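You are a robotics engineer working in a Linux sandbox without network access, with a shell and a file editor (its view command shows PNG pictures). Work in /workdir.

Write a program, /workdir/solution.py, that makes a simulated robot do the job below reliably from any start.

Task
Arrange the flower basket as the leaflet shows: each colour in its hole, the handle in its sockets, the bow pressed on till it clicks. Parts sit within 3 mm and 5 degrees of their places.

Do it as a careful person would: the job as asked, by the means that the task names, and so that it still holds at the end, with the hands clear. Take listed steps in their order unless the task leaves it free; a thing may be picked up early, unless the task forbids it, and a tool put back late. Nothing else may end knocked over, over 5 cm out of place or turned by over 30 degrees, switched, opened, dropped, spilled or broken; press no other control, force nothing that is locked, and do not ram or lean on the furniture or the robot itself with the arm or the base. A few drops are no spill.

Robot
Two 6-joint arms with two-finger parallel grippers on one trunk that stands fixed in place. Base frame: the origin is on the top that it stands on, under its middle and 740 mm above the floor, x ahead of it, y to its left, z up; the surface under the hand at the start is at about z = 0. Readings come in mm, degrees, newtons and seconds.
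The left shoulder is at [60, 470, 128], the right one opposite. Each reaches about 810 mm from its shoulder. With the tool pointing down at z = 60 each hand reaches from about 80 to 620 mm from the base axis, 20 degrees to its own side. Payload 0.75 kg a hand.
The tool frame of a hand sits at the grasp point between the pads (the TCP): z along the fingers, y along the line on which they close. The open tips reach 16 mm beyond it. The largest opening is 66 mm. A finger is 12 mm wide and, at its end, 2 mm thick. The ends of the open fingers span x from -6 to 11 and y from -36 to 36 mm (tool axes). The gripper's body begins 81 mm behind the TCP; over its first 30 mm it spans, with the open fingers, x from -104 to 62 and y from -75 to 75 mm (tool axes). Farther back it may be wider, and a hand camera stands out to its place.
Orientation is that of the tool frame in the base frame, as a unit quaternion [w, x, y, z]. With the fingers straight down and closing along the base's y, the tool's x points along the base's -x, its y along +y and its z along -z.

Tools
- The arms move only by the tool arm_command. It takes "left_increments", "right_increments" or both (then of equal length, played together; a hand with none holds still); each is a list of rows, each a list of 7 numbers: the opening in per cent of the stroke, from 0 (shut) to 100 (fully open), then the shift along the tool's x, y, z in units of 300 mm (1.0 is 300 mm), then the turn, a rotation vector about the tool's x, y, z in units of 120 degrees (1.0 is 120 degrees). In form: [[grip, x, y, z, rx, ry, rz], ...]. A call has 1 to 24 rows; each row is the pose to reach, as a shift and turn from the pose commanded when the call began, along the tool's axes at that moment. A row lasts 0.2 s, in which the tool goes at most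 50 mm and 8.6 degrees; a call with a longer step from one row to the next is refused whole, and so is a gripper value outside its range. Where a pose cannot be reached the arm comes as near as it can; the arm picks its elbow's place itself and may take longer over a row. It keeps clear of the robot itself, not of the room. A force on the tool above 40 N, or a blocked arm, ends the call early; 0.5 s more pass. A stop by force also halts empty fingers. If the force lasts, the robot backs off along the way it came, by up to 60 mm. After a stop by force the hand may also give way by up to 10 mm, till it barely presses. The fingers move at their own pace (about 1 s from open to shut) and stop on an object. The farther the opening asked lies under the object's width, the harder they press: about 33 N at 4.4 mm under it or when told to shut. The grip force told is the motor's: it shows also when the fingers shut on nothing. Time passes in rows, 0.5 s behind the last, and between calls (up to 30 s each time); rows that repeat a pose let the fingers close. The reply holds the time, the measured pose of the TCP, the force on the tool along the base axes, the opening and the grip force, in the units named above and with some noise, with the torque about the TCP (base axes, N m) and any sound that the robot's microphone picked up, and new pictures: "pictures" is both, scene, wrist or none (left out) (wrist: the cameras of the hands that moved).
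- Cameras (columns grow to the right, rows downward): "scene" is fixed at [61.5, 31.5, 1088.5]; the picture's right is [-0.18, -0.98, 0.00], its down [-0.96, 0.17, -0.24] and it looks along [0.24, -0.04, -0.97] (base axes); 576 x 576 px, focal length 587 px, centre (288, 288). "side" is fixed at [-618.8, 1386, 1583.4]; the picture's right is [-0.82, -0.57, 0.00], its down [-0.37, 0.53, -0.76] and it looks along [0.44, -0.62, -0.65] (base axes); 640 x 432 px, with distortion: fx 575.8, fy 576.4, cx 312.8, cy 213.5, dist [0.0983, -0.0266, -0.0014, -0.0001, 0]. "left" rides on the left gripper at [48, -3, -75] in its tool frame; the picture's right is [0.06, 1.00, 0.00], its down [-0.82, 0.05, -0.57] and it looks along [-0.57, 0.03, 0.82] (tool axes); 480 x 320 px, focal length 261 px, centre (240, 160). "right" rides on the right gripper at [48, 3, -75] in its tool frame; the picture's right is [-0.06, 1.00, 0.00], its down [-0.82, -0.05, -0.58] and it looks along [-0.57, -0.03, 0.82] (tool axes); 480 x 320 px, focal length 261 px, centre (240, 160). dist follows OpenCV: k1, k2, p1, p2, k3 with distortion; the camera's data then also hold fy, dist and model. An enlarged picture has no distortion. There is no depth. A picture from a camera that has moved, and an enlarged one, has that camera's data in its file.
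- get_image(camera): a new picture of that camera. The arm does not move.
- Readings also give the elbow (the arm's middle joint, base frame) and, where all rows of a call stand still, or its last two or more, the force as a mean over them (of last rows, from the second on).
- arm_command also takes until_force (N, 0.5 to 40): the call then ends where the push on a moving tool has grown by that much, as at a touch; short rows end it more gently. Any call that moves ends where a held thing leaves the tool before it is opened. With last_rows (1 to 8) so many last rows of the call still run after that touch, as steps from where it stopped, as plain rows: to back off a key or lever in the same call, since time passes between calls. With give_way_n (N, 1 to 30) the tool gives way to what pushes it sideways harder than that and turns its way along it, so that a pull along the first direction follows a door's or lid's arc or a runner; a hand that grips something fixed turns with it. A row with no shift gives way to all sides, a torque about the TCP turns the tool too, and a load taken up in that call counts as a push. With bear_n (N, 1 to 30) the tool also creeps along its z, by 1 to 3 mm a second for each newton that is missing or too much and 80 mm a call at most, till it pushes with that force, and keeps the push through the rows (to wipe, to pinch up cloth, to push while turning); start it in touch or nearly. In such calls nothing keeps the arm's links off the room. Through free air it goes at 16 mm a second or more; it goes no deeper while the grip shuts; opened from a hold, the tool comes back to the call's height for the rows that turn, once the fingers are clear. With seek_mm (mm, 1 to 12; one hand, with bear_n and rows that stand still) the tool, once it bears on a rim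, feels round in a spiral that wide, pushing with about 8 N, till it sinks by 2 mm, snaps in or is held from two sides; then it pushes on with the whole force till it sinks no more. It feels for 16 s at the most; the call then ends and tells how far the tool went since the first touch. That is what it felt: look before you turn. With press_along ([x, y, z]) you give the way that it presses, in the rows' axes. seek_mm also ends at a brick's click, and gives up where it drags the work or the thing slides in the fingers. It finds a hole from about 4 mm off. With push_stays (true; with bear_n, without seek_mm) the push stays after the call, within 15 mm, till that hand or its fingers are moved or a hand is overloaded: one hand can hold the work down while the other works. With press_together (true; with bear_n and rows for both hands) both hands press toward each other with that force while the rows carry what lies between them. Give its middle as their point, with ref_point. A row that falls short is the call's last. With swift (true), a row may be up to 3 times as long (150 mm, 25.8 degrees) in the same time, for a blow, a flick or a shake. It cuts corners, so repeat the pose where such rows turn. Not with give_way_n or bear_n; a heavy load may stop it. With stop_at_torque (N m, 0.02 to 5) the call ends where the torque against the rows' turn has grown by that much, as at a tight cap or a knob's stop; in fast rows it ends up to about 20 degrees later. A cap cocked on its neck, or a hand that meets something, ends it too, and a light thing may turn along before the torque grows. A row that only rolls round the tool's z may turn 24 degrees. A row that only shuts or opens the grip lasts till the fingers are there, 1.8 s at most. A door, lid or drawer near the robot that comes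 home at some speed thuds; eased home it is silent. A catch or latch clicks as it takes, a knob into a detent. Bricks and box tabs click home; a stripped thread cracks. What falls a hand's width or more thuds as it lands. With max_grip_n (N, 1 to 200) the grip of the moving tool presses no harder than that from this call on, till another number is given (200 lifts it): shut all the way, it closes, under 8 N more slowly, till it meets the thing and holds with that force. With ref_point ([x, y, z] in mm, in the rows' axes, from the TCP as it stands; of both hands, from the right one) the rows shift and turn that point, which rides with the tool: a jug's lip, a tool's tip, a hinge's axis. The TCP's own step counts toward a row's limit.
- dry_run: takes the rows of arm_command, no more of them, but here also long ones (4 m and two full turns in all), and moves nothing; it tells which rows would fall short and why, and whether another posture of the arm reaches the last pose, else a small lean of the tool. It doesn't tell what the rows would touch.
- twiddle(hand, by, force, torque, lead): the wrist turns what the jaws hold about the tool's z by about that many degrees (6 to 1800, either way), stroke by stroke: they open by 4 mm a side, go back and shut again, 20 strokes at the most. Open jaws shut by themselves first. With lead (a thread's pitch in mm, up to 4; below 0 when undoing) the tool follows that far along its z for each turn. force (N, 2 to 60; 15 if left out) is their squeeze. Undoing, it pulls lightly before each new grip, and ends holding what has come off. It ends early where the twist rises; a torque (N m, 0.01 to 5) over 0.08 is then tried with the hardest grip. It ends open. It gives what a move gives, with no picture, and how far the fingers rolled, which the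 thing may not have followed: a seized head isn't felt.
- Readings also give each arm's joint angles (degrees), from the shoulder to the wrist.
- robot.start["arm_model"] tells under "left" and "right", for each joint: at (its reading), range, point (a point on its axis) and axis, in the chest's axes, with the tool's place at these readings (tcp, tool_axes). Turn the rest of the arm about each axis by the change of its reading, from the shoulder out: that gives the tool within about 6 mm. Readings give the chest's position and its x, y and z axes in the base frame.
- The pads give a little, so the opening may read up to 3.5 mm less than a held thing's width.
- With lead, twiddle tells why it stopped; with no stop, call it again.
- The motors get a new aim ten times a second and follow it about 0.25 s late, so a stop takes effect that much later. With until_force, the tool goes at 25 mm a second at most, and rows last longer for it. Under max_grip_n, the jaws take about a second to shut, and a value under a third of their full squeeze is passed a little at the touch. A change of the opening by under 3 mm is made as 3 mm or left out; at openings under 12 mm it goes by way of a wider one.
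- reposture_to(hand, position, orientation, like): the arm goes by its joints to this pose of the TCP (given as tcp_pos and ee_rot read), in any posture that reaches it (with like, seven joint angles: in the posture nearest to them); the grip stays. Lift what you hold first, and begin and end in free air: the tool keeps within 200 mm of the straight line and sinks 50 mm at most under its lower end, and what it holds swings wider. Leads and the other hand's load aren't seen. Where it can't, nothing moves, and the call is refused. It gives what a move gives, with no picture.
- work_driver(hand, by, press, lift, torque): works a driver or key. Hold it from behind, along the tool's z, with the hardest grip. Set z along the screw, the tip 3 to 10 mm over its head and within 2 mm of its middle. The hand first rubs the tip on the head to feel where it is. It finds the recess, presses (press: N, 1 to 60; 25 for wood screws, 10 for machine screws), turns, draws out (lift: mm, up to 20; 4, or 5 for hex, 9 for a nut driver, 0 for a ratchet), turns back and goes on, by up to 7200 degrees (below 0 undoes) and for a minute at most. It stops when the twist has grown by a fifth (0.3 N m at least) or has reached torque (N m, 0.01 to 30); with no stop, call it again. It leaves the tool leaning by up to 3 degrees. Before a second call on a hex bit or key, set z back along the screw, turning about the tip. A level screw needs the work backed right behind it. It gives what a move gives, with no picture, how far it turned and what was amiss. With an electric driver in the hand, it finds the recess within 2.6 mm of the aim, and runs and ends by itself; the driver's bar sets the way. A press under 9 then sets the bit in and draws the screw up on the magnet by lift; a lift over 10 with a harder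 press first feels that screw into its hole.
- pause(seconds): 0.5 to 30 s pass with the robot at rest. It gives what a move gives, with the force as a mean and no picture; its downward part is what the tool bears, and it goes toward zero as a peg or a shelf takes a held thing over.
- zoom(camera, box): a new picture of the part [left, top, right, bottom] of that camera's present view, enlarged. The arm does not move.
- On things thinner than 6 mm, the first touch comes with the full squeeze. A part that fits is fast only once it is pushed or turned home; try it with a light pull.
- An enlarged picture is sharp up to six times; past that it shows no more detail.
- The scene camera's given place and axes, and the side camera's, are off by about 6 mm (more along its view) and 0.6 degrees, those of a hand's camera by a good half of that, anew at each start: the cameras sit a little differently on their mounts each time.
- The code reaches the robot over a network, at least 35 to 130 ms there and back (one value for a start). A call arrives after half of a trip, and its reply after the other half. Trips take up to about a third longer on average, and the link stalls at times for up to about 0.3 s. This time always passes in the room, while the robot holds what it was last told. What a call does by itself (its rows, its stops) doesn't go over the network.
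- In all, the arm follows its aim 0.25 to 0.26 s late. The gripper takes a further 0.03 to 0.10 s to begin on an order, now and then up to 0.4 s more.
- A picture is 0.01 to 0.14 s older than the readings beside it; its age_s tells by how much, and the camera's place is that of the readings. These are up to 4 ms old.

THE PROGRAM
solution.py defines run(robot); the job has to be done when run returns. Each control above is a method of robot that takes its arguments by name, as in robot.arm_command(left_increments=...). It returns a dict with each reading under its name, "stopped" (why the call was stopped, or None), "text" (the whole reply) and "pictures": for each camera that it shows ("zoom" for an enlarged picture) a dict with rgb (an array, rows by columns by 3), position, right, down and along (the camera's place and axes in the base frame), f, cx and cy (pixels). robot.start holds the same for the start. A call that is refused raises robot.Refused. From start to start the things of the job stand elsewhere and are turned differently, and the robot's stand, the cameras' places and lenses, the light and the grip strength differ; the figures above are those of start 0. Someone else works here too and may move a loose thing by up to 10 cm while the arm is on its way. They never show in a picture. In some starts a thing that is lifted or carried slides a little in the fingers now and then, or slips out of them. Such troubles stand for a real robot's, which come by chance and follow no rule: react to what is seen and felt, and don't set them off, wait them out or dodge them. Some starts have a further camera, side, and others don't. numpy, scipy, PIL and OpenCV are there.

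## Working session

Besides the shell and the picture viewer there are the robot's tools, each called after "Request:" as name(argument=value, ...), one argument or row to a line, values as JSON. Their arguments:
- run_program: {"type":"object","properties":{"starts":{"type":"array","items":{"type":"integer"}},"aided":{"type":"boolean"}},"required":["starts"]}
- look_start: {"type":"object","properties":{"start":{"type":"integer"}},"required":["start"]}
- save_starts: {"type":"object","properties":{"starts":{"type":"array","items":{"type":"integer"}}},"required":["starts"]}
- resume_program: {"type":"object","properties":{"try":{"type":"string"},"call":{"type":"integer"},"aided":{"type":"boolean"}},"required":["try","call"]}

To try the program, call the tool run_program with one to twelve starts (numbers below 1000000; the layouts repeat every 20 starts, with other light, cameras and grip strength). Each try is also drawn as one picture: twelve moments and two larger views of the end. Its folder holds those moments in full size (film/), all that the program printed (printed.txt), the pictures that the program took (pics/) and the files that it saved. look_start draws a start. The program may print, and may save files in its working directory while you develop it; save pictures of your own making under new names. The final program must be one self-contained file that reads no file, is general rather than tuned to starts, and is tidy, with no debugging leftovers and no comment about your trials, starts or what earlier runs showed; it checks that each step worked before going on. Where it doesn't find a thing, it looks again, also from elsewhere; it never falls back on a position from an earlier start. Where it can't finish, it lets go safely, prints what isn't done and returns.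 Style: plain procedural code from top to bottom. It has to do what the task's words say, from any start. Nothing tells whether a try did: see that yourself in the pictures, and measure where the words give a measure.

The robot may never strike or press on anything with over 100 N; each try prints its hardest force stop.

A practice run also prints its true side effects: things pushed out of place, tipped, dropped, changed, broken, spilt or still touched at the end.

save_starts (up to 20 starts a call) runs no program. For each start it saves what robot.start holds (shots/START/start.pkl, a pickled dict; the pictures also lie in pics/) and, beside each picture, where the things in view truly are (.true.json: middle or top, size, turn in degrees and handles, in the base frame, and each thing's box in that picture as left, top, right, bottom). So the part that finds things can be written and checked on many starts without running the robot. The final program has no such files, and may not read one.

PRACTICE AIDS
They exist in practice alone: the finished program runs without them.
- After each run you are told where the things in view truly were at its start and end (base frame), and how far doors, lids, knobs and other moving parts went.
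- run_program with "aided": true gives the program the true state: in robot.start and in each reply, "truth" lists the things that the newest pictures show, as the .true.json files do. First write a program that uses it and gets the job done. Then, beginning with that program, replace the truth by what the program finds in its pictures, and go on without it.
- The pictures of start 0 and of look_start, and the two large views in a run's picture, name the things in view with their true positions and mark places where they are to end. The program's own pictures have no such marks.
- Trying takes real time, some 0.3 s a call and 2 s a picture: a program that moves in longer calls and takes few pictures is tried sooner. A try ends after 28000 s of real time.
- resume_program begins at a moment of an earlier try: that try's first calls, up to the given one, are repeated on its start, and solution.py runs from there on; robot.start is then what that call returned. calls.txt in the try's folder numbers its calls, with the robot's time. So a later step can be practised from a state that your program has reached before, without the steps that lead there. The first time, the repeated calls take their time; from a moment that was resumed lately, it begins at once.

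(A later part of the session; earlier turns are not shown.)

View /workdir/pics/m1.png

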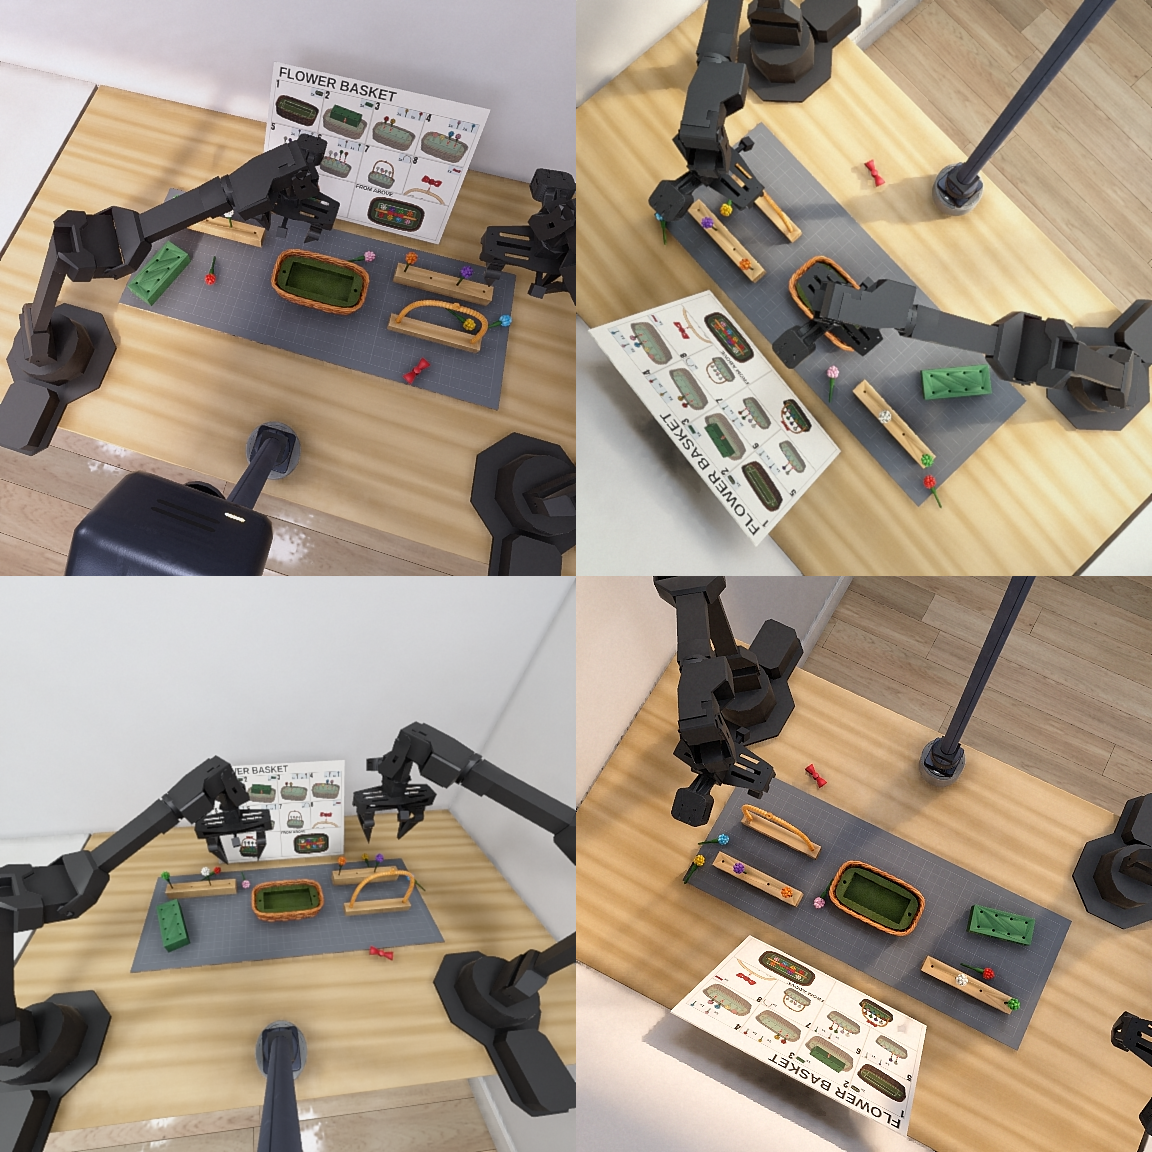

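Request:
look_start(
  start=7,
)

```text
time_s: 0.0
left_tcp_pos: [395.8, 471.8, 292.9]
left_ee_rot: [-0.01, -0.001, 1.0, 0.0]
left_force: [0.0, -0.7, -0.7]
left_wrist_torque: [0.01, 0.02, -0.02]
left_grip_width: 66.1
left_gripper_force: 0.2
left_joint angles: [-0.3, -2.4, 0.0, 80.4, 0.0, 103.2, -0.3]
left_elbow: [107.2, 470.0, 429.9]
right_tcp_pos: [306.7, -284.6, 299.8]
right_ee_rot: [-0.008, -0.001, 1.0, -0.006]
right_force: [-0.5, -0.6, 0.8]
right_wrist_torque: [0.01, -0.01, 0.04]
right_grip_width: 66.1
right_gripper_force: 0.2
right_joint angles: [36.9, -7.5, 0.0, 84.7, 0.0, 103.9, 36.8]
right_elbow: [75.9, -457.9, 432.9]
chest position: [0.0, 0.1, 128.1]
chest axes: [[1.0, 0.0004, 0.0], [-0.0004, 1.0, 0.0], [0.0, 0.0, 1.0]]
pictures: runs/002_start7/pics/000_scene.png, runs/002_start7/pics/000_right.png, runs/002_start7/pics/000_left.png, runs/002_start7/pics/000_side.png
```

```bash
cd /workdir; cat > solution.py <<'EOF'
import numpy as np, json
def run(robot):
    print([m for m in dir(robot) if not m.startswith('_')])
    T={t['name']:t for t in robot.start['truth']} if isinstance(robot.start['truth'],list) else robot.start['truth']
    print(T)
    for box in [[130,360,290,520],[230,420,390,576],[140,360,236,456],[240,270,350,380],[380,310,476,406],[150,210,250,310],[190,150,286,246],[340,360,460,480]]:
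        r=robot.zoom(camera='scene',box=box)
        print(r['text'])
        print({a:(b.shape if a=='rgb' else b) for a,b in r['pictures']['zoom'].items()})
EOF
```

```text
(no output)
```

Request:
run_program(
  starts=[7],
  aided=true,
)

```text
start 7: the program ran to its end; ended at 1 s after 8 calls; force stops 0; side effects: none; picture: runs/003_start7/film.png
truly, at the start (base frame, mm): stem block middle [277.0, 265.0, 24.0], turned 103.0 degrees; red bud bunch middle [383.0, 261.0, 14.0], turned -174.0 degrees; yellow bud bunch middle [464.0, -381.0, 14.0], turned -94.0 degrees; blue bud bunch middle [389.0, -375.0, 13.0], turned -150.0 degrees; pink bud bunch middle [382.0, -101.0, 16.0], turned -96.0 degrees; white bud bunch middle [421.0, 225.0, 61.0], turned -90.0 degrees; purple bud bunch middle [421.0, -270.0, 61.0], turned -90.0 degrees; green bud bunch middle [419.0, 334.0, 61.0], turned -90.0 degrees; orange bud bunch middle [421.0, -160.0, 61.0], turned -90.0 degrees; basket handle middle [310.0, -245.0, 97.0], turned -90.0 degrees; ribbon bow middle [151.0, -243.0, 8.0], turned -116.0 degrees; cane flower basket middle [345.0, 5.0, 32.0], turned -90.0 degrees; grey parts board middle [345.0, 5.0, 19.0], turned -90.0 degrees
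truly, at the end (base frame, mm): stem block middle [277.0, 265.0, 24.0], turned 103.0 degrees; red bud bunch middle [383.0, 261.0, 14.0], turned -174.0 degrees; yellow bud bunch middle [464.0, -381.0, 14.0], turned -94.0 degrees; blue bud bunch middle [389.0, -375.0, 13.0], turned -150.0 degrees; pink bud bunch middle [382.0, -101.0, 16.0], turned -96.0 degrees; white bud bunch middle [421.0, 225.0, 61.0], turned -90.0 degrees; purple bud bunch middle [421.0, -270.0, 61.0], turned -90.0 degrees; green bud bunch middle [419.0, 334.0, 61.0], turned -90.0 degrees; orange bud bunch middle [421.0, -160.0, 61.0], turned -90.0 degrees; basket handle middle [310.0, -245.0, 97.0], turned -90.0 degrees; ribbon bow middle [151.0, -243.0, 8.0], turned -116.0 degrees; cane flower basket middle [345.0, 5.0, 32.0], turned -90.0 degrees; grey parts board middle [345.0, 5.0, 19.0], turned -90.0 degrees
 [800.0, 300.0, 38.0], 'yaw': -90.0, 'tilt': 0, 'foot_top_z': [0.0, 38.0]}}
3.60 times; it has an f, cx and cy of its own
{'position': array([ 481.3,   35.4, 1122.8]), 'right': array([-0.4425,  0.8968,  0.    ]), 'down': array([ 0.8815,  0.4349, -0.1836]), 'along': array([-0.1647, -0.0812, -0.983 ]), 'f': 1862.9, 'cx': 568.8, 'cy': -259.2, 'age_s': 0.08, 'rgb': (576, 576, 3)}
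3.60 times; it has an f, cx and cy of its own
{'position': array([ 481.3,   35.4, 1122.8]), 'right': array([-0.4425,  0.8968,  0.    ]), 'down': array([ 0.8815,  0.4349, -0.1836]), 'along': array([-0.1647, -0.0812, -0.983 ]), 'f': 1862.9, 'cx': 208.8, 'cy': -460.8, 'age_s': 0.07, 'rgb': (576, 576, 3)}
6.00 times; it has an f, cx and cy of its own
{'position': array([ 481.3,   35.4, 1122.8]), 'right': array([-0.4425,  0.8968,  0.    ]), 'down': array([ 0.8815,  0.4349, -0.1836]), 'along': array([-0.1647, -0.0812, -0.983 ]), 'f': 3104.8, 'cx': 888.0, 'cy': -432.0, 'age_s': 0.073, 'rgb': (576, 576, 3)}
5.24 times; it has an f, cx and cy of its own
{'position': array([ 481.3,   35.4, 1122.8]), 'right': array([-0.4425,  0.8968,  0.    ]), 'down': array([ 0.8815,  0.4349, -0.1836]), 'along': array([-0.1647, -0.0812, -0.983 ]), 'f': 2709.6, 'cx': 251.3, 'cy': 94.3, 'age_s': 0.097, 'rgb': (576, 576, 3)}
6.00 times; it has an f, cx and cy of its own
{'position': array([ 481.3,   35.4, 1122.8]), 'right': array([-0.4425,  0.8968,  0.    ]), 'down': array([ 0.8815,  0.4349, -0.1836]), 'along': array([-0.1647, -0.0812, -0.983 ]), 'f': 3104.8, 'cx': -552.0, 'cy': -132.0, 'age_s': 0.077, 'rgb': (576, 576, 3)}
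5.76 times; it has an f, cx and cy of its own
{'position': array([ 481.3,   35.4, 1122.8]), 'right': array([-0.4425,  0.8968,  0.    ]), 'down': array([ 0.8815,  0.4349, -0.1836]), 'along': array([-0.1647, -0.0812, -0.983 ]), 'f': 2980.6, 'cx': 794.9, 'cy': 449.3, 'age_s': 0.1, 'rgb': (576, 576, 3)}
6.00 times; it has an f, cx and cy of its own
{'position': array([ 481.3,   35.4, 1122.8]), 'right': array([-0.4425,  0.8968,  0.    ]), 'down': array([ 0.8815,  0.4349, -0.1836]), 'along': array([-0.1647, -0.0812, -0.983 ]), 'f': 3104.8, 'cx': 588.0, 'cy': 828.0, 'age_s': 0.08, 'rgb': (576, 576, 3)}
4.80 times; it has an f, cx and cy of its own
{'position': array([ 481.3,   35.4, 1122.8]), 'right': array([-0.4425,  0.8968,  0.    ]), 'down': array([ 0.8815,  0.4349, -0.1836]), 'along': array([-0.1647, -0.0812, -0.983 ]), 'f': 2483.8, 'cx': -249.6, 'cy': -345.6, 'age_s': 0.07, 'rgb': (576, 576, 3)}
```

```bash
cd /workdir; ls runs/003_start7 runs/003_start7/pics runs/003_start7/film; head -c 1500 runs/003_start7/printed.txt; cat > mont.py <<'EOF'
import sys
from PIL import Image
def mont(files,out,cols=2,rot=0,scale=1):
    ims=[Image.open(f).convert('RGB') for f in files]
    if rot: ims=[i.rotate(rot,resample=Image.BICUBIC) for i in ims]
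    if scale!=1: ims=[i.resize((int(i.width*scale),int(i.height*scale)),Image.BICUBIC) for i in ims]
    w=max(i.width for i in ims);h=max(i.height for i in ims)
    rows=(len(ims)+cols-1)//cols
    W=Image.new('RGB',(w*cols,h*rows))
    for k,i in enumerate(ims): W.paste(i,((k%cols)*w,(k//cols)*h))
    W.save(out)
if __name__=='__main__':
    mont(sys.argv[4:],sys.argv[1],int(sys.argv[2]),0,float(sys.argv[3]))
EOF
python3 -c "
from mont import *
import glob
f=sorted(glob.glob('runs/003_start7/pics/*zoom*.png'));print(f)
mont(f[:3],'pics/a.png',2,180+25); mont(f[3:],'pics/b.png',3)"
```

```text
runs/003_start7:
calls.txt
film
film.png
pics
printed.txt
solution.py

runs/003_start7/film:
00_0s.png
01_0s.png
02_0s.png
03_0s.png
04_0s.png
05_0s.png
06_1s.png
07_1s.png
08_1s.png
09_1s.png
10_1s.png
11_1s.png

runs/003_start7/pics:
000_left.json
000_left.png
000_right.json
000_right.png
000_scene.json
000_scene.png
000_side.json
000_side.png
001_zoom.json
001_zoom.png
002_zoom.json
002_zoom.png
003_zoom.json
003_zoom.png
004_zoom.json
004_zoom.png
005_zoom.json
005_zoom.png
006_zoom.json
006_zoom.png
007_zoom.json
007_zoom.png
008_zoom.json
008_zoom.png
['Refused', 'start']
{'stem block': {'name': 'stem block', 'centre': [277.0, 265.0, 24.0], 'size': [130.0, 56.0, 36.0], 'yaw': 103.0, 'tilt': 0, 'foot_top_z': [6.0, 42.0]}, 'red bud bunch': {'name': 'red bud bunch', 'centre': [383.0, 261.0, 14.0], 'size': [24.0, 24.0, 74.0], 'yaw': -174.0, 'tilt': 80, 'foot_top_z': [-4.0, 32.0]}, 'yellow bud bunch': {'name': 'yellow bud bunch', 'centre': [464.0, -381.0, 14.0], 'size': [24.0, 24.0, 74.0], 'yaw': -94.0, 'tilt': 81, 'foot_top_z': [-7.0, 34.0]}, 'blue bud bunch': {'name': 'blue bud bunch', 'centre': [389.0, -375.0, 13.0], 'size': [24.0, 24.0, 74.0], 'yaw': -150.0, 'tilt': 79, 'foot_top_z':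 [-8.0, 35.0]}, 'pink bud bunch': {'name': 'pink bud bunch', 'centre': [382.0, -101.0, 16.0], 'size': [24.0, 24.0, 74.0], 'yaw': -96.0, 'tilt': 87, 'foot_top_z': [-3.0, 35.0]}, 'white bud bunch': {'name': 'white bud bunch', 'centre': [421.0, 225.0, 61.0], 'size': [24.0, 24.0, 102.0], 'yaw': -90.0, 'tilt': 1, 'foot_top_z': [10.0, 112.0]}, 'purple bud bunch': {'name': 'purple bud bunch', 'centre': [421.0, -270.0, 61.0], 'size': [24.0, 24.0, 102.0], 'yaw': -90.0, 'tilt': 1, 'foot_top_z': [10.0, 112.0]}, 'green bud bunch': {'name': 'green bud bunch', 'centre': [419.0, 334.0, 61.0], 'size': [24.0, 24.0, 102.0], 'yaw': -90.0, 'tilt': 2, 'foot_top_z': [10.0, 112.0]}, 'orange bud bunch': {'name': 'orange bud bunch', 'centre': [421.0, -160.0, 61.0], 'size': [24.0, 24.0, 102.0], 'yaw': -90.0, 'tilt': 1, 'foot_top_z': [10.0, 112.0]}, 'basket handle': {'nam['runs/003_start7/pics/001_zoom.png', 'runs/003_start7/pics/002_zoom.png', 'runs/003_start7/pics/003_zoom.png', 'runs/003_start7/pics/004_zoom.png', 'runs/003_start7/pics/005_zoom.png', 'runs/003_start7/pics/006_zoom.png', 'runs/003_start7/pics/007_zoom.png', 'runs/003_start7/pics/008_zoom.png']
```

View /workdir/pics/a.png

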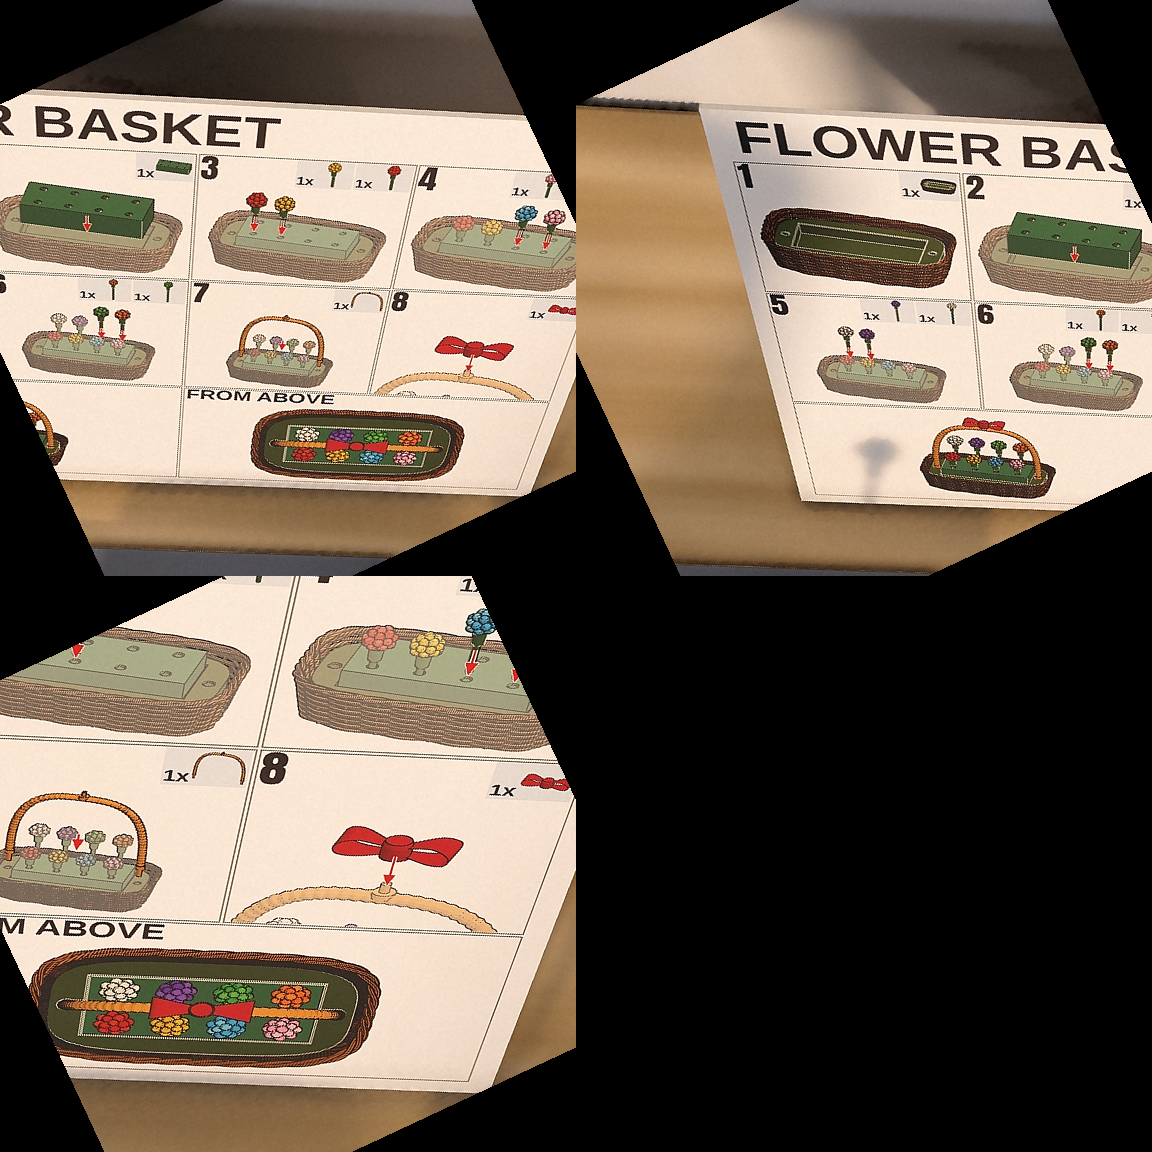

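View /workdir/pics/b.png

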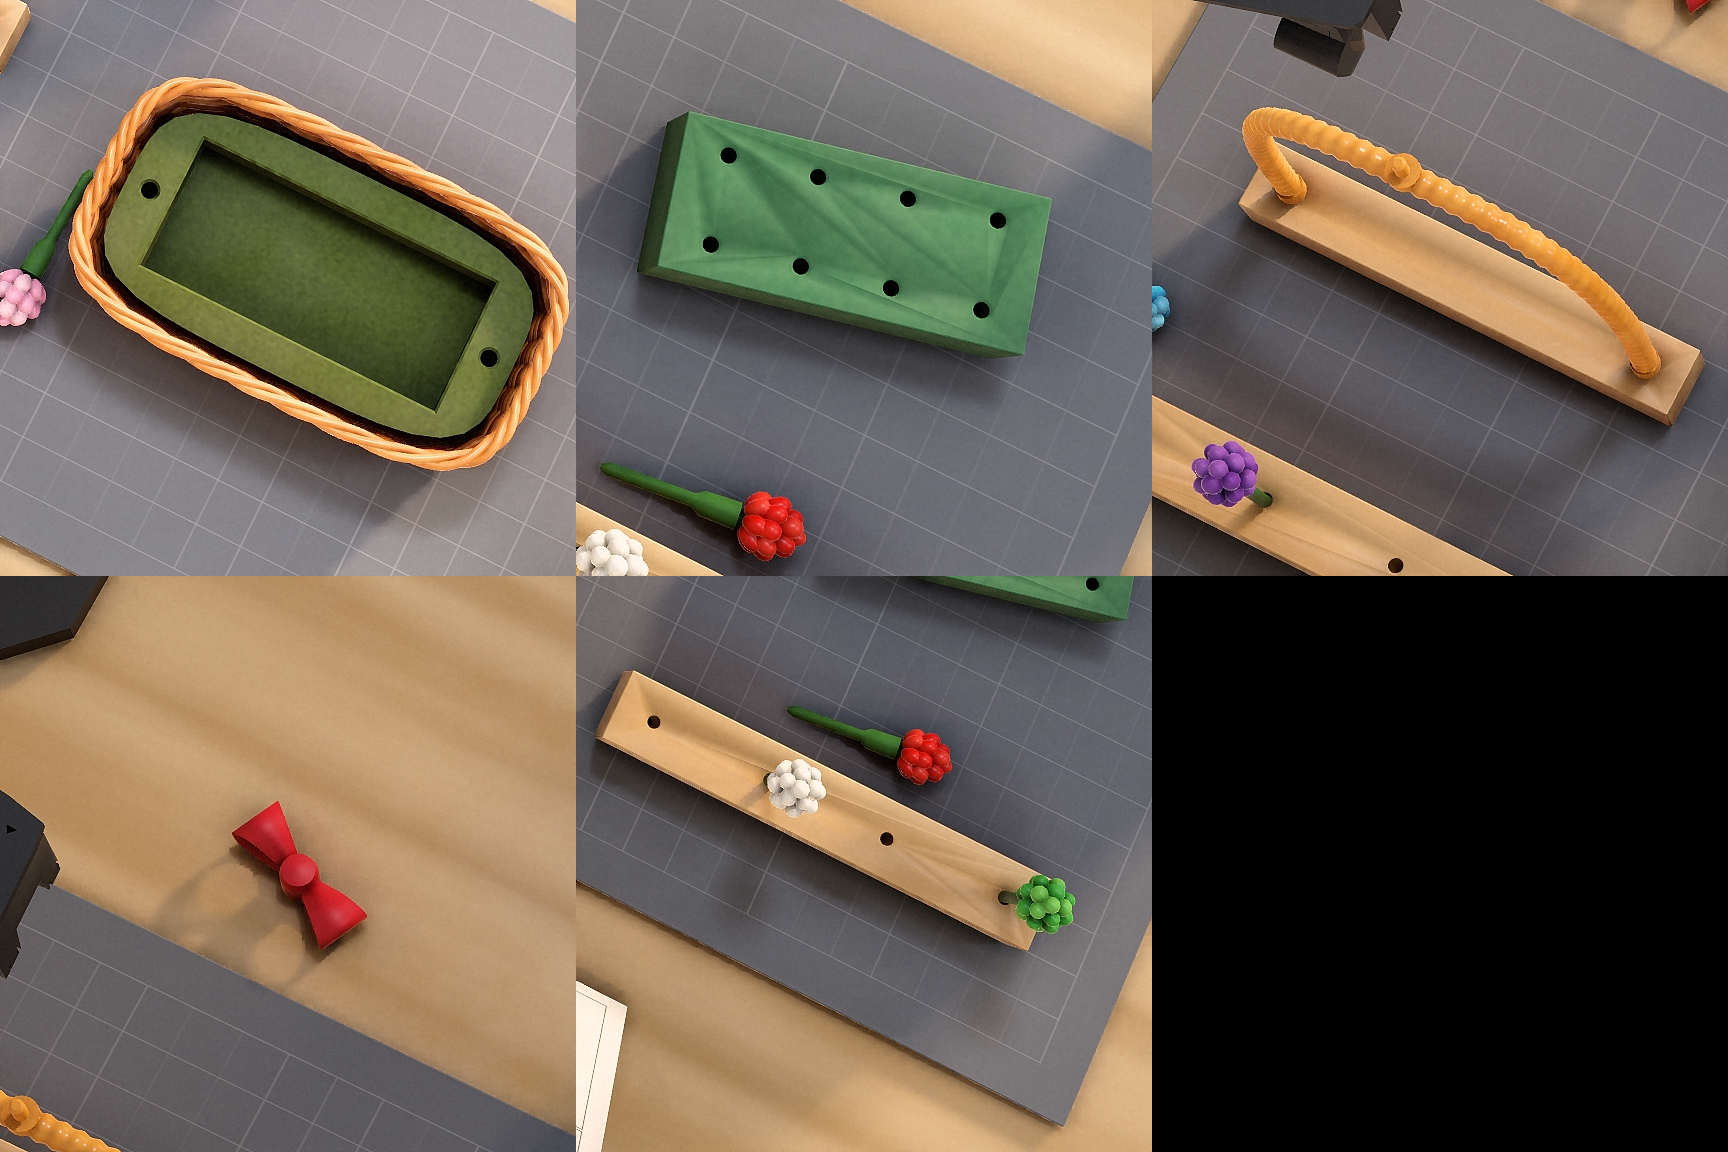

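View /workdir/runs/003_start7/film.png

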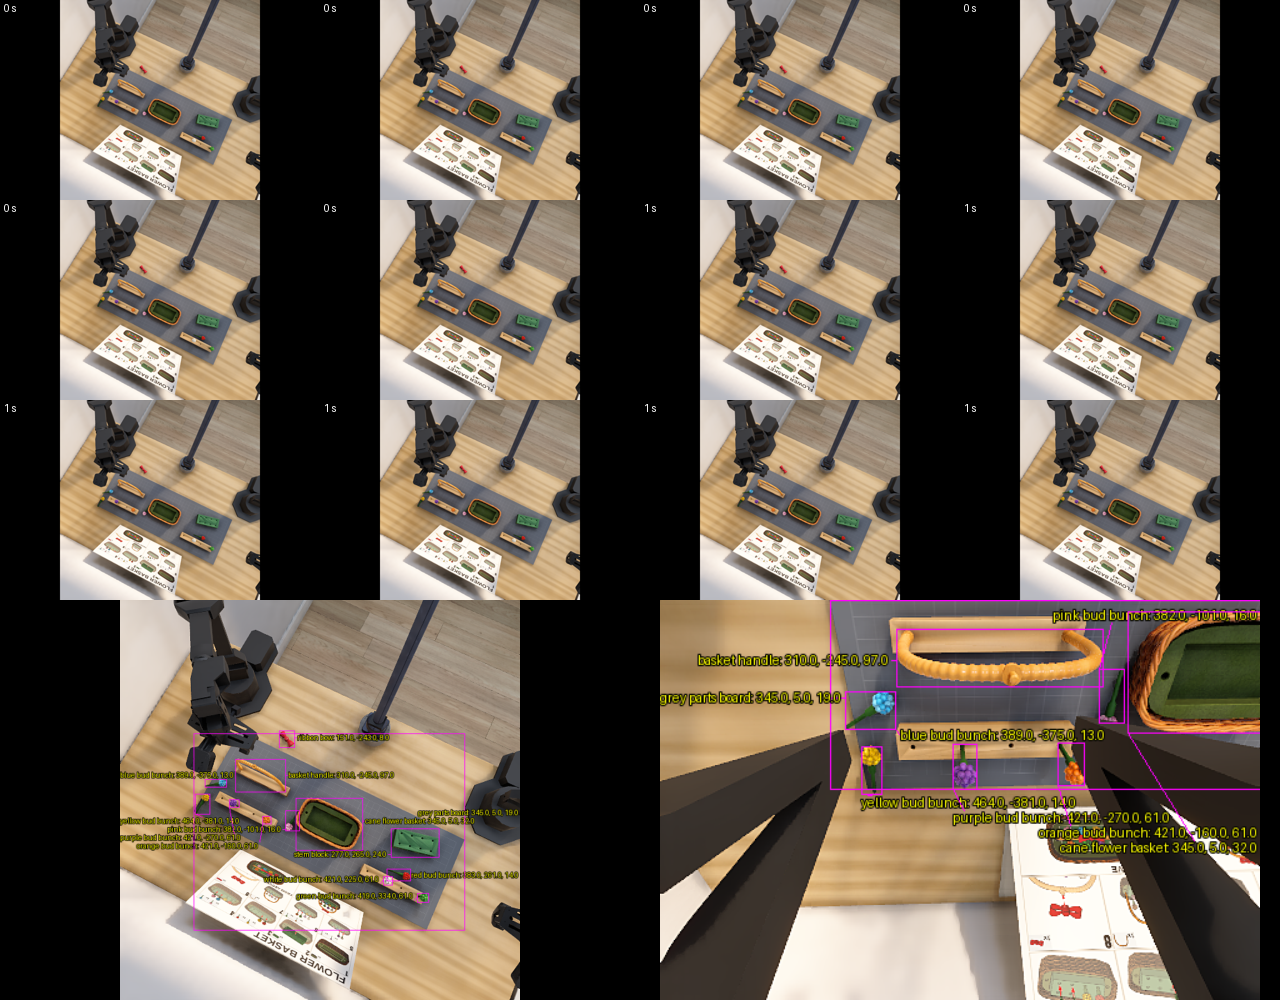

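```bash
cd /workdir
cat > dev.py <<'EOF'
import json,glob,pickle,numpy as np,cv2
from PIL import Image
def loadpic(f):
    f=f.replace('.png','').replace('.json','')
    p=json.load(open(f+'.json'))
    for k in ('position','right','down','along'): p[k]=np.array(p[k],float)
    p['rgb']=np.array(Image.open(f+'.png').convert('RGB'))
    return p
def proj(p,X):
    X=np.asarray(X,float)-p['position']
    z=X@p['along']
    return np.stack([p['cx']+p['f']*(X@p['right'])/z,p['cy']+p['f']*(X@p['down'])/z],-1)
def hit(p,uv,z):
    uv=np.asarray(uv,float)
    d=((uv[...,0:1]-p['cx'])/p['f'])*p['right']+((uv[...,1:2]-p['cy'])/p['f'])*p['down']+p['along']
    return p['position']+d*((z-p['position'][2])/d[...,2:3])
def ortho(p,x0,x1,y0,y1,z,s):
    xs=np.arange(x1,x0,-s);ys=np.arange(y1,y0,-s)
    X,Y=np.meshgrid(xs,ys,indexing='ij')
    uv=proj(p,np.stack([X,Y,np.full_like(X,z)],-1)).astype(np.float32)-0.5
    return cv2.remap(p['rgb'],uv[...,0],uv[...,1],cv2.INTER_CUBIC)
def save(a,f): Image.fromarray(a).save(f)
EOF
python3 -c "
from dev import *
ims=[]
for s in [7,16,19,8,13,15]:
    p=loadpic(f'shots/{s}/pics/000_scene')
    ims.append(ortho(p,50,620,-520,460,6.,1.1))
save(np.vstack([np.hstack(ims[i:i+2]) for i in (0,2,4)]),'pics/a.png')
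"
```

```text
(no output)
```

View /workdir/pics/a.png

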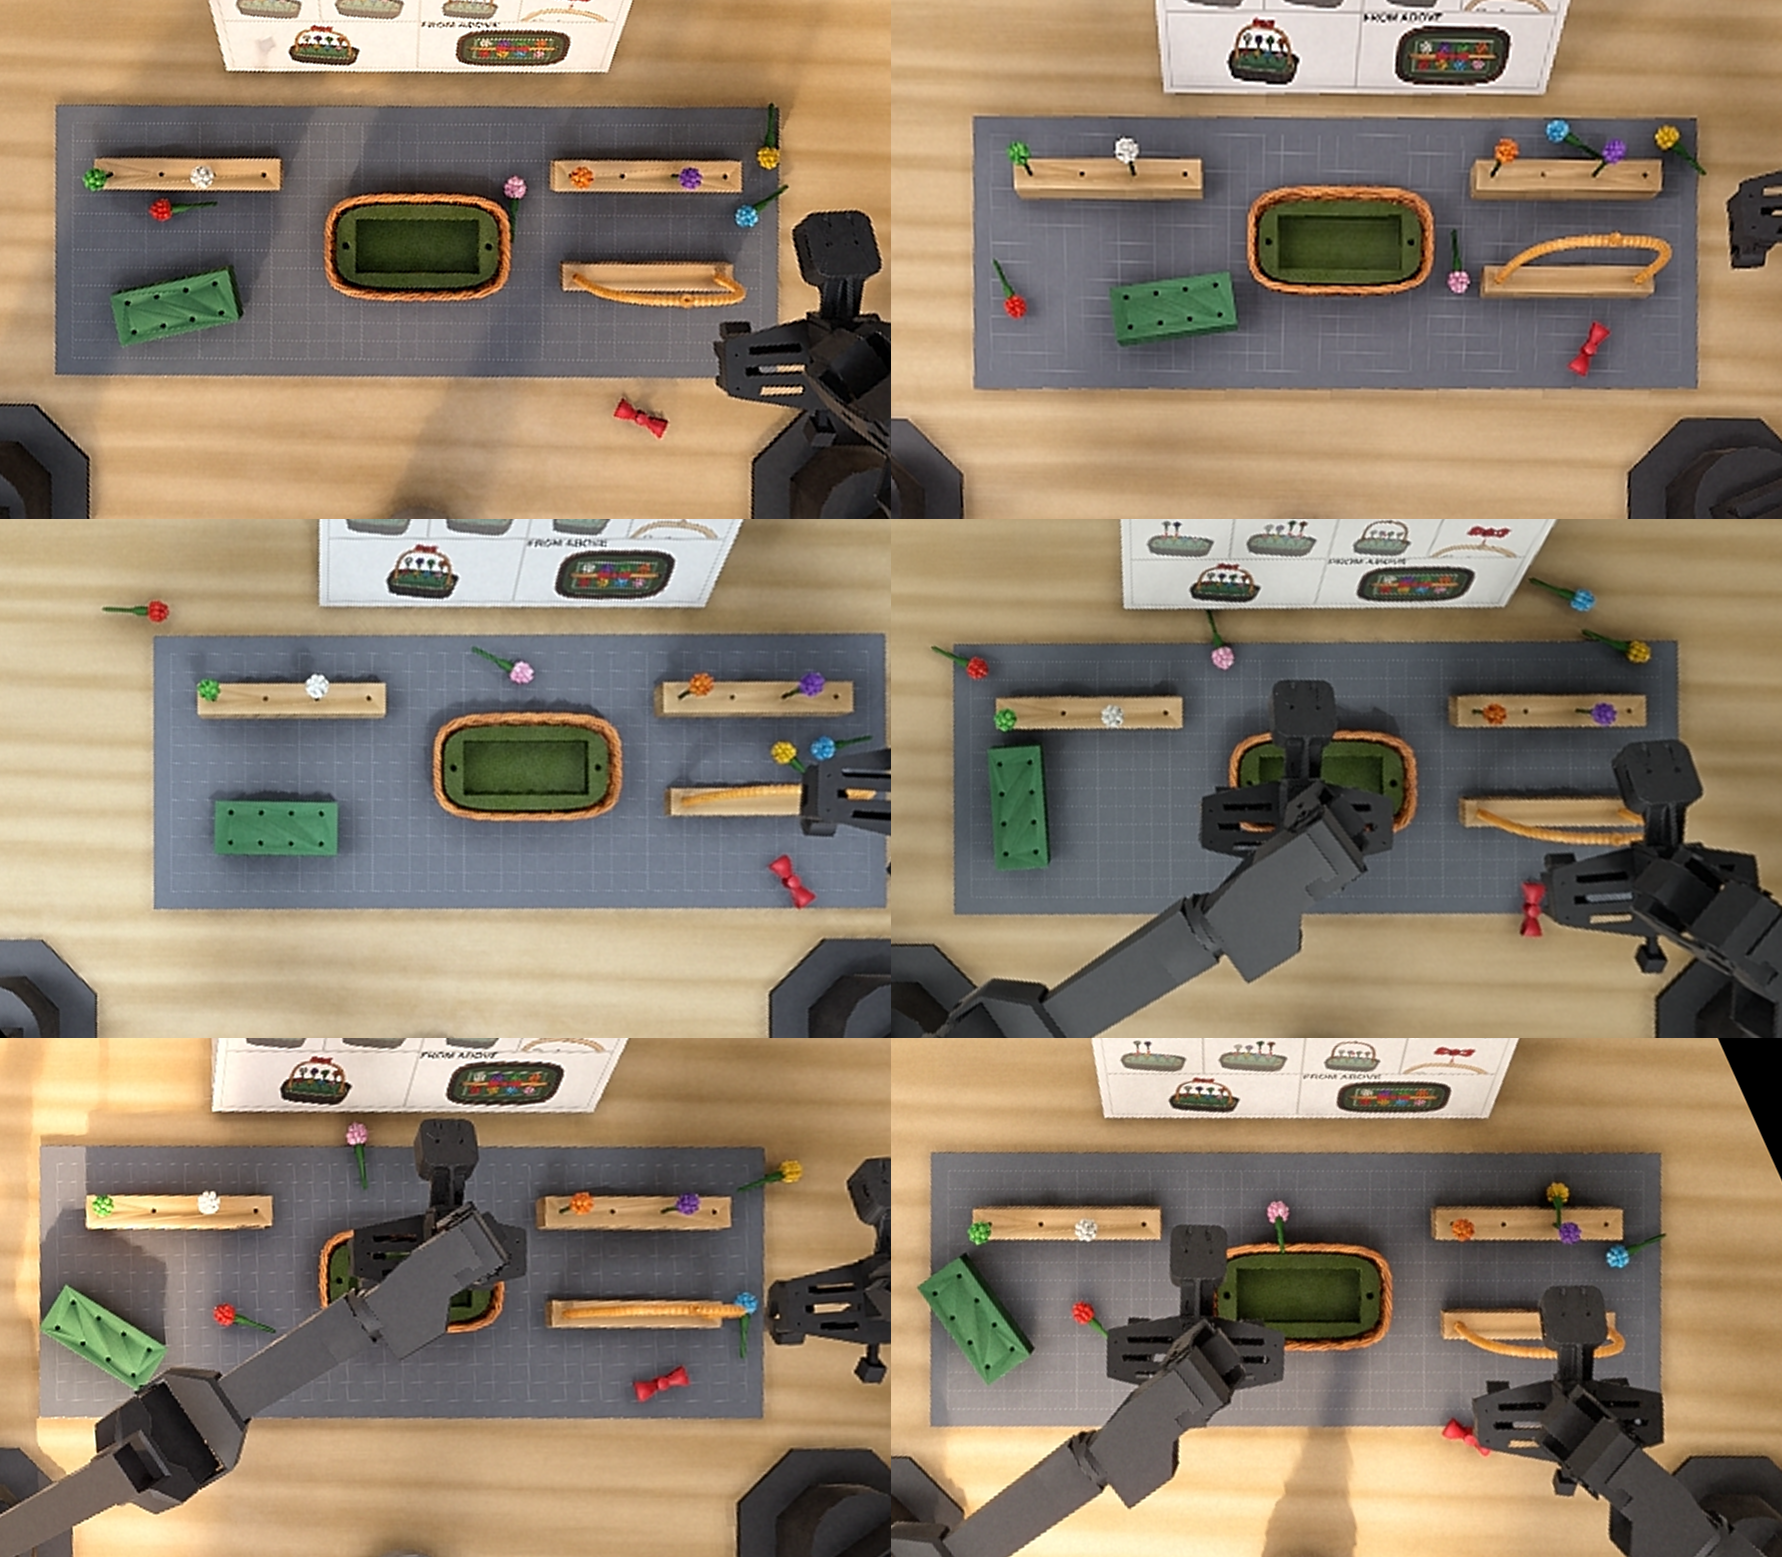

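```bash
cd /workdir; cat > explib.py <<'EOF'
import numpy as np, json, pickle, time, os
from scipy.spatial.transform import Rotation as Rot
LOG=[]
CMD={}
def quat2R(q): return Rot.from_quat([q[1],q[2],q[3],q[0]]).as_matrix()
def R2quat(R):
    q=Rot.from_matrix(R).as_quat(); return [float(q[3]),float(q[0]),float(q[1]),float(q[2])]
def rv(v): return Rot.from_rotvec(np.radians(v)).as_matrix()
def logv(R): return np.degrees(Rot.from_matrix(R).as_rotvec())
DOWN=np.diag([-1.,1,-1])
def ori(yaw=0,lean=0,az=0):
    a=np.radians(az)
    return rv(lean*np.array([np.sin(a),-np.cos(a),0]))@rv([0,0,yaw])@DOWN
def rec(tag,r):
    d={k:v for k,v in r.items() if k not in('pictures','arm_model')}
    d['tag']=tag; d['cmd']={a:(c[0].copy(),c[1].copy(),c[2]) for a,c in CMD.items()}
    d['pics']={c:{k:v for k,v in p.items() if k!='rgb'} for c,p in (r.get('pictures') or {}).items()}
    d['wall']=time.time()
    LOG.append(d); pickle.dump(LOG,open('log.pkl','wb'))
    return r
def init(robot):
    for a in('left','right'):
        CMD[a]=[np.array(robot.start[a+'_tcp_pos'],float),quat2R(robot.start[a+'_ee_rot']),min(100.,robot.start[a+'_grip_width']/0.66)]
    rec('start',robot.start)
def go(robot,a,p=None,R=None,g=None,tag='',step=35,hold=1,**kw):
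    p0,R0,g0=CMD[a]
    p=p0 if p is None else np.array(p,float); R=R0 if R is None else R; g=g0 if g is None else g
    w=logv(R0.T@R)
    n=int(max(1,np.ceil(np.linalg.norm(p-p0)/step),np.ceil(np.linalg.norm(w)/7)))
    P=[(p0+(p-p0)*(i+1)/n,R0@rv(w*(i+1)/n)) for i in range(n)]+[(p,R)]*hold
    while P:
        c,P=P[:20],P[20:]
        pc,Rc,_=CMD[a]
        rows=[[float(g),*map(float,Rc.T@(x-pc)/300),*map(float,logv(Rc.T@Q)/120)] for x,Q in c]
        k=dict(kw)
        if P: k.pop('pictures',None)
        r=robot.arm_command(**{a+'_increments':rows},**k)
        CMD[a]=[c[-1][0],c[-1][1],g]
        rec(tag,r)
        if r['stopped']: print('STOP',tag,r['stopped']); break
    return r
def show(a,r,tag=''):
    print(tag,'t',r['time_s'],'pos',r[a+'_tcp_pos'],'dp',np.round(np.array(r[a+'_tcp_pos'])-CMD[a][0],1),'dR',np.round(logv(quat2R(r[a+'_ee_rot'])@CMD[a][1].T),1),'F',r[a+'_force'],'w',r[a+'_grip_width'],r[a+'_gripper_force'])
def zoom(robot,c,box,tag=''): return rec(tag,robot.zoom(camera=c,box=[float(b) for b in box]))
EOF
cat explib.py > solution.py; cat >> solution.py <<'EOF'
def run(robot):
    init(robot)
    print(os.getcwd(), os.path.exists('/workdir/explib.py'))
    for a,s in(('left',1),('right',-1)):
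        p=np.array([300,s*400,280.])
        r=robot.reposture_to(hand=a,position=list(p),orientation=R2quat(DOWN)); CMD[a][:2]=p,DOWN; rec('rep',r); show(a,r,'rep')
        if s==1: print(r['text'])
    for a,s in(('left',1),('right',-1)):
        for (x,y,z,yaw,lean,az) in [(300,300,240,0,0,0),(260,150,230,0,0,0),(260,150,230,-60,15,-60),(330,20,200,-90,20,-90),(330,20,150,-60,30,-60),(330,-50,150,-90,35,-90),(330,50,240,-120,20,-60),(380,200,250,180,0,0),(380,200,250,90,0,0),(300,300,250,45,20,0),(350,300,250,0,20,180),(300,300,240,0,0,0)]:
            if yaw==180: yaw=-170
            if yaw==90: go(robot,a,R=ori(s*-40))
            r=go(robot,a,[x,s*y,z],ori(s*yaw,lean,s*az),tag='view',pictures='wrist'); show(a,r,'view')
        if s==1:
            go(robot,a,[330,30,150],ori(-90,20,-90))
            for ax in range(3):
                for d in [1,1,1,1,1,1,-1,-1,-1,-1,-1,-1,-1,-1,4,-4,2]:
                    v=np.zeros(3);v[ax]=d
                    r=go(robot,a,CMD[a][0]+v,tag='small'); show(a,r,'small %d %d'%(ax,d))
        go(robot,a,[300,s*400,280],DOWN)
EOF
```

```text
(no output)
```

Request:
run_program(
  starts=[7],
)

```text
start 7: the program ran to its end; ended at 124 s after 82 calls; force stops 0; side effects: none; picture: runs/004_start7/film.png
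truly, at the start (base frame, mm): stem block middle [277.0, 265.0, 24.0], turned 103.0 degrees; red bud bunch middle [383.0, 261.0, 14.0], turned -174.0 degrees; yellow bud bunch middle [464.0, -381.0, 14.0], turned -94.0 degrees; blue bud bunch middle [389.0, -375.0, 13.0], turned -150.0 degrees; pink bud bunch middle [382.0, -101.0, 16.0], turned -96.0 degrees; white bud bunch middle [421.0, 225.0, 61.0], turned -90.0 degrees; purple bud bunch middle [421.0, -270.0, 61.0], turned -90.0 degrees; green bud bunch middle [419.0, 334.0, 61.0], turned -90.0 degrees; orange bud bunch middle [421.0, -160.0, 61.0], turned -90.0 degrees; basket handle middle [310.0, -245.0, 97.0], turned -90.0 degrees; ribbon bow middle [151.0, -243.0, 8.0], turned -116.0 degrees; cane flower basket middle [345.0, 5.0, 32.0], turned -90.0 degrees; grey parts board middle [345.0, 5.0, 19.0], turned -90.0 degrees
truly, at the end (base frame, mm): stem block middle [277.0, 265.0, 24.0], turned 103.0 degrees; red bud bunch middle [383.0, 261.0, 14.0], turned -174.0 degrees; yellow bud bunch middle [464.0, -381.0, 14.0], turned -94.0 degrees; blue bud bunch middle [389.0, -375.0, 13.0], turned -150.0 degrees; pink bud bunch middle [382.0, -101.0, 16.0], turned -96.0 degrees; white bud bunch middle [421.0, 225.0, 61.0], turned -90.0 degrees; purple bud bunch middle [421.0, -270.0, 61.0], turned -90.0 degrees; green bud bunch middle [419.0, 334.0, 61.0], turned -90.0 degrees; orange bud bunch middle [421.0, -160.0, 61.0], turned -90.0 degrees; basket handle middle [310.0, -245.0, 97.0], turned -90.0 degrees; ribbon bow middle [151.0, -243.0, 8.0], turned -116.0 degrees
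R [ 1.6  1.  -0. ] F [0.2, 0.8, -0.2] w 66.1 0.0
small 2 -1 t 78.8 pos [329.0, 33.1, 141.0] dp [ -1.    3.1 -13. ] dR [1.5 0.9 0.1] F [-0.2, 0.0, -0.2] w 66.1 0.1
small 2 -1 t 79.8 pos [329.1, 33.0, 141.0] dp [ -0.9   3.  -12. ] dR [1.4 0.9 0.1] F [-0.4, 0.5, 0.1] w 66.1 0.1
small 2 -1 t 80.8 pos [329.2, 32.8, 141.1] dp [ -0.8   2.8 -10.9] dR [1.4 0.8 0.1] F [-1.5, 1.2, -1.1] w 66.1 0.0
small 2 -1 t 81.8 pos [329.9, 32.2, 141.4] dp [-0.1  2.2 -9.6] dR [1.1 0.7 0.1] F [0.7, -0.7, 0.8] w 66.1 0.1
small 2 -1 t 82.8 pos [330.3, 31.7, 141.4] dp [ 0.3  1.7 -8.6] dR [1.  0.5 0.2] F [1.2, -1.3, 1.6] w 66.1 0.1
small 2 -1 t 83.8 pos [330.5, 31.5, 141.4] dp [ 0.5  1.5 -7.6] dR [1.  0.5 0.2] F [2.4, -0.8, 0.6] w 66.1 0.0
small 2 -1 t 84.7 pos [330.2, 32.0, 139.6] dp [ 0.2  2.  -8.4] dR [1.  0.5 0.2] F [0.9, -2.5, 1.5] w 66.1 0.0
small 2 4 t 85.7 pos [328.8, 33.2, 139.1] dp [ -1.2   3.2 -12.9] dR [1.5 0.9 0.1] F [-1.3, 1.8, -1.0] w 66.1 0.0
small 2 -4 t 86.7 pos [329.7, 32.5, 139.5] dp [-0.3  2.5 -8.5] dR [1.2 0.6 0.1] F [0.0, 0.8, -0.5] w 66.1 0.0
small 2 2 t 87.7 pos [329.6, 32.5, 139.5] dp [ -0.4   2.5 -10.5] dR [1.2 0.6 0.1] F [-0.1, 1.5, -0.5] w 66.1 0.0
view t 92.9 pos [298.7, -302.3, 237.8] dp [-1.3 -2.3 -2.2] dR [-0.5  0.6  0. ] F [0.0, -1.8, 1.0] w 66.1 0.0
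view t 94.7 pos [258.9, -153.5, 222.2] dp [-1.1 -3.5 -7.8] dR [-1.1  0.7  0.1] F [-1.7, -3.5, -2.4] w 66.1 0.0
view t 97.2 pos [260.1, -147.9, 221.5] dp [ 0.1  2.1 -8.5] dR [-1.4  0.8 -0.2] F [0.8, 4.3, 1.3] w 66.1 0.0
view t 99.0 pos [326.3, -21.9, 187.8] dp [ -3.7  -1.9 -12.2] dR [-1.7  0.8 -0.1] F [-4.1, -4.2, -1.7] w 66.1 0.0
view t 100.8 pos [331.8, -21.6, 132.0] dp [  1.8  -1.6 -18. ] dR [-1.8  1.2 -0. ] F [1.8, 3.6, -1.3] w 66.1 0.0
view t 102.6 pos [327.2, 47.9, 137.1] dp [ -2.8  -2.1 -12.9] dR [-1.4  0.9 -0. ] F [-3.4, -4.5, -1.1] w 66.1 0.1
view t 104.6 pos [332.5, -51.2, 220.2] dp [  2.5  -1.2 -19.8] dR [-2.1  1.6 -0.7] F [1.2, 0.9, -1.1] w 66.1 0.0
view t 107.0 pos [379.3, -199.0, 234.9] dp [ -0.7   1.  -15.1] dR [-1.6  1.9 -0.2] F [-0.1, 0.3, -2.1] w 66.1 0.1
view t 116.2 pos [380.8, -198.9, 237.9] dp [  0.8   1.1 -12.1] dR [-1.   1.3  0.5] F [2.1, 3.0, 1.2] w 66.1 0.2
view t 118.6 pos [301.2, -300.1, 245.2] dp [ 1.2 -0.1 -4.8] dR [-0.7  0.9 -0.7] F [2.5, 1.8, 2.5] w 66.1 0.0
view t 121.2 pos [348.7, -300.1, 245.2] dp [-1.3 -0.1 -4.8] dR [-0.6  0.9  0.1] F [-3.5, -1.2, -2.4] w 66.1 0.1
view t 122.6 pos [302.4, -299.9, 234.0] dp [ 2.4  0.1 -6. ] dR [-0.5  1.1  0.2] F [3.1, 1.5, 1.4] w 66.1 0.0
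```

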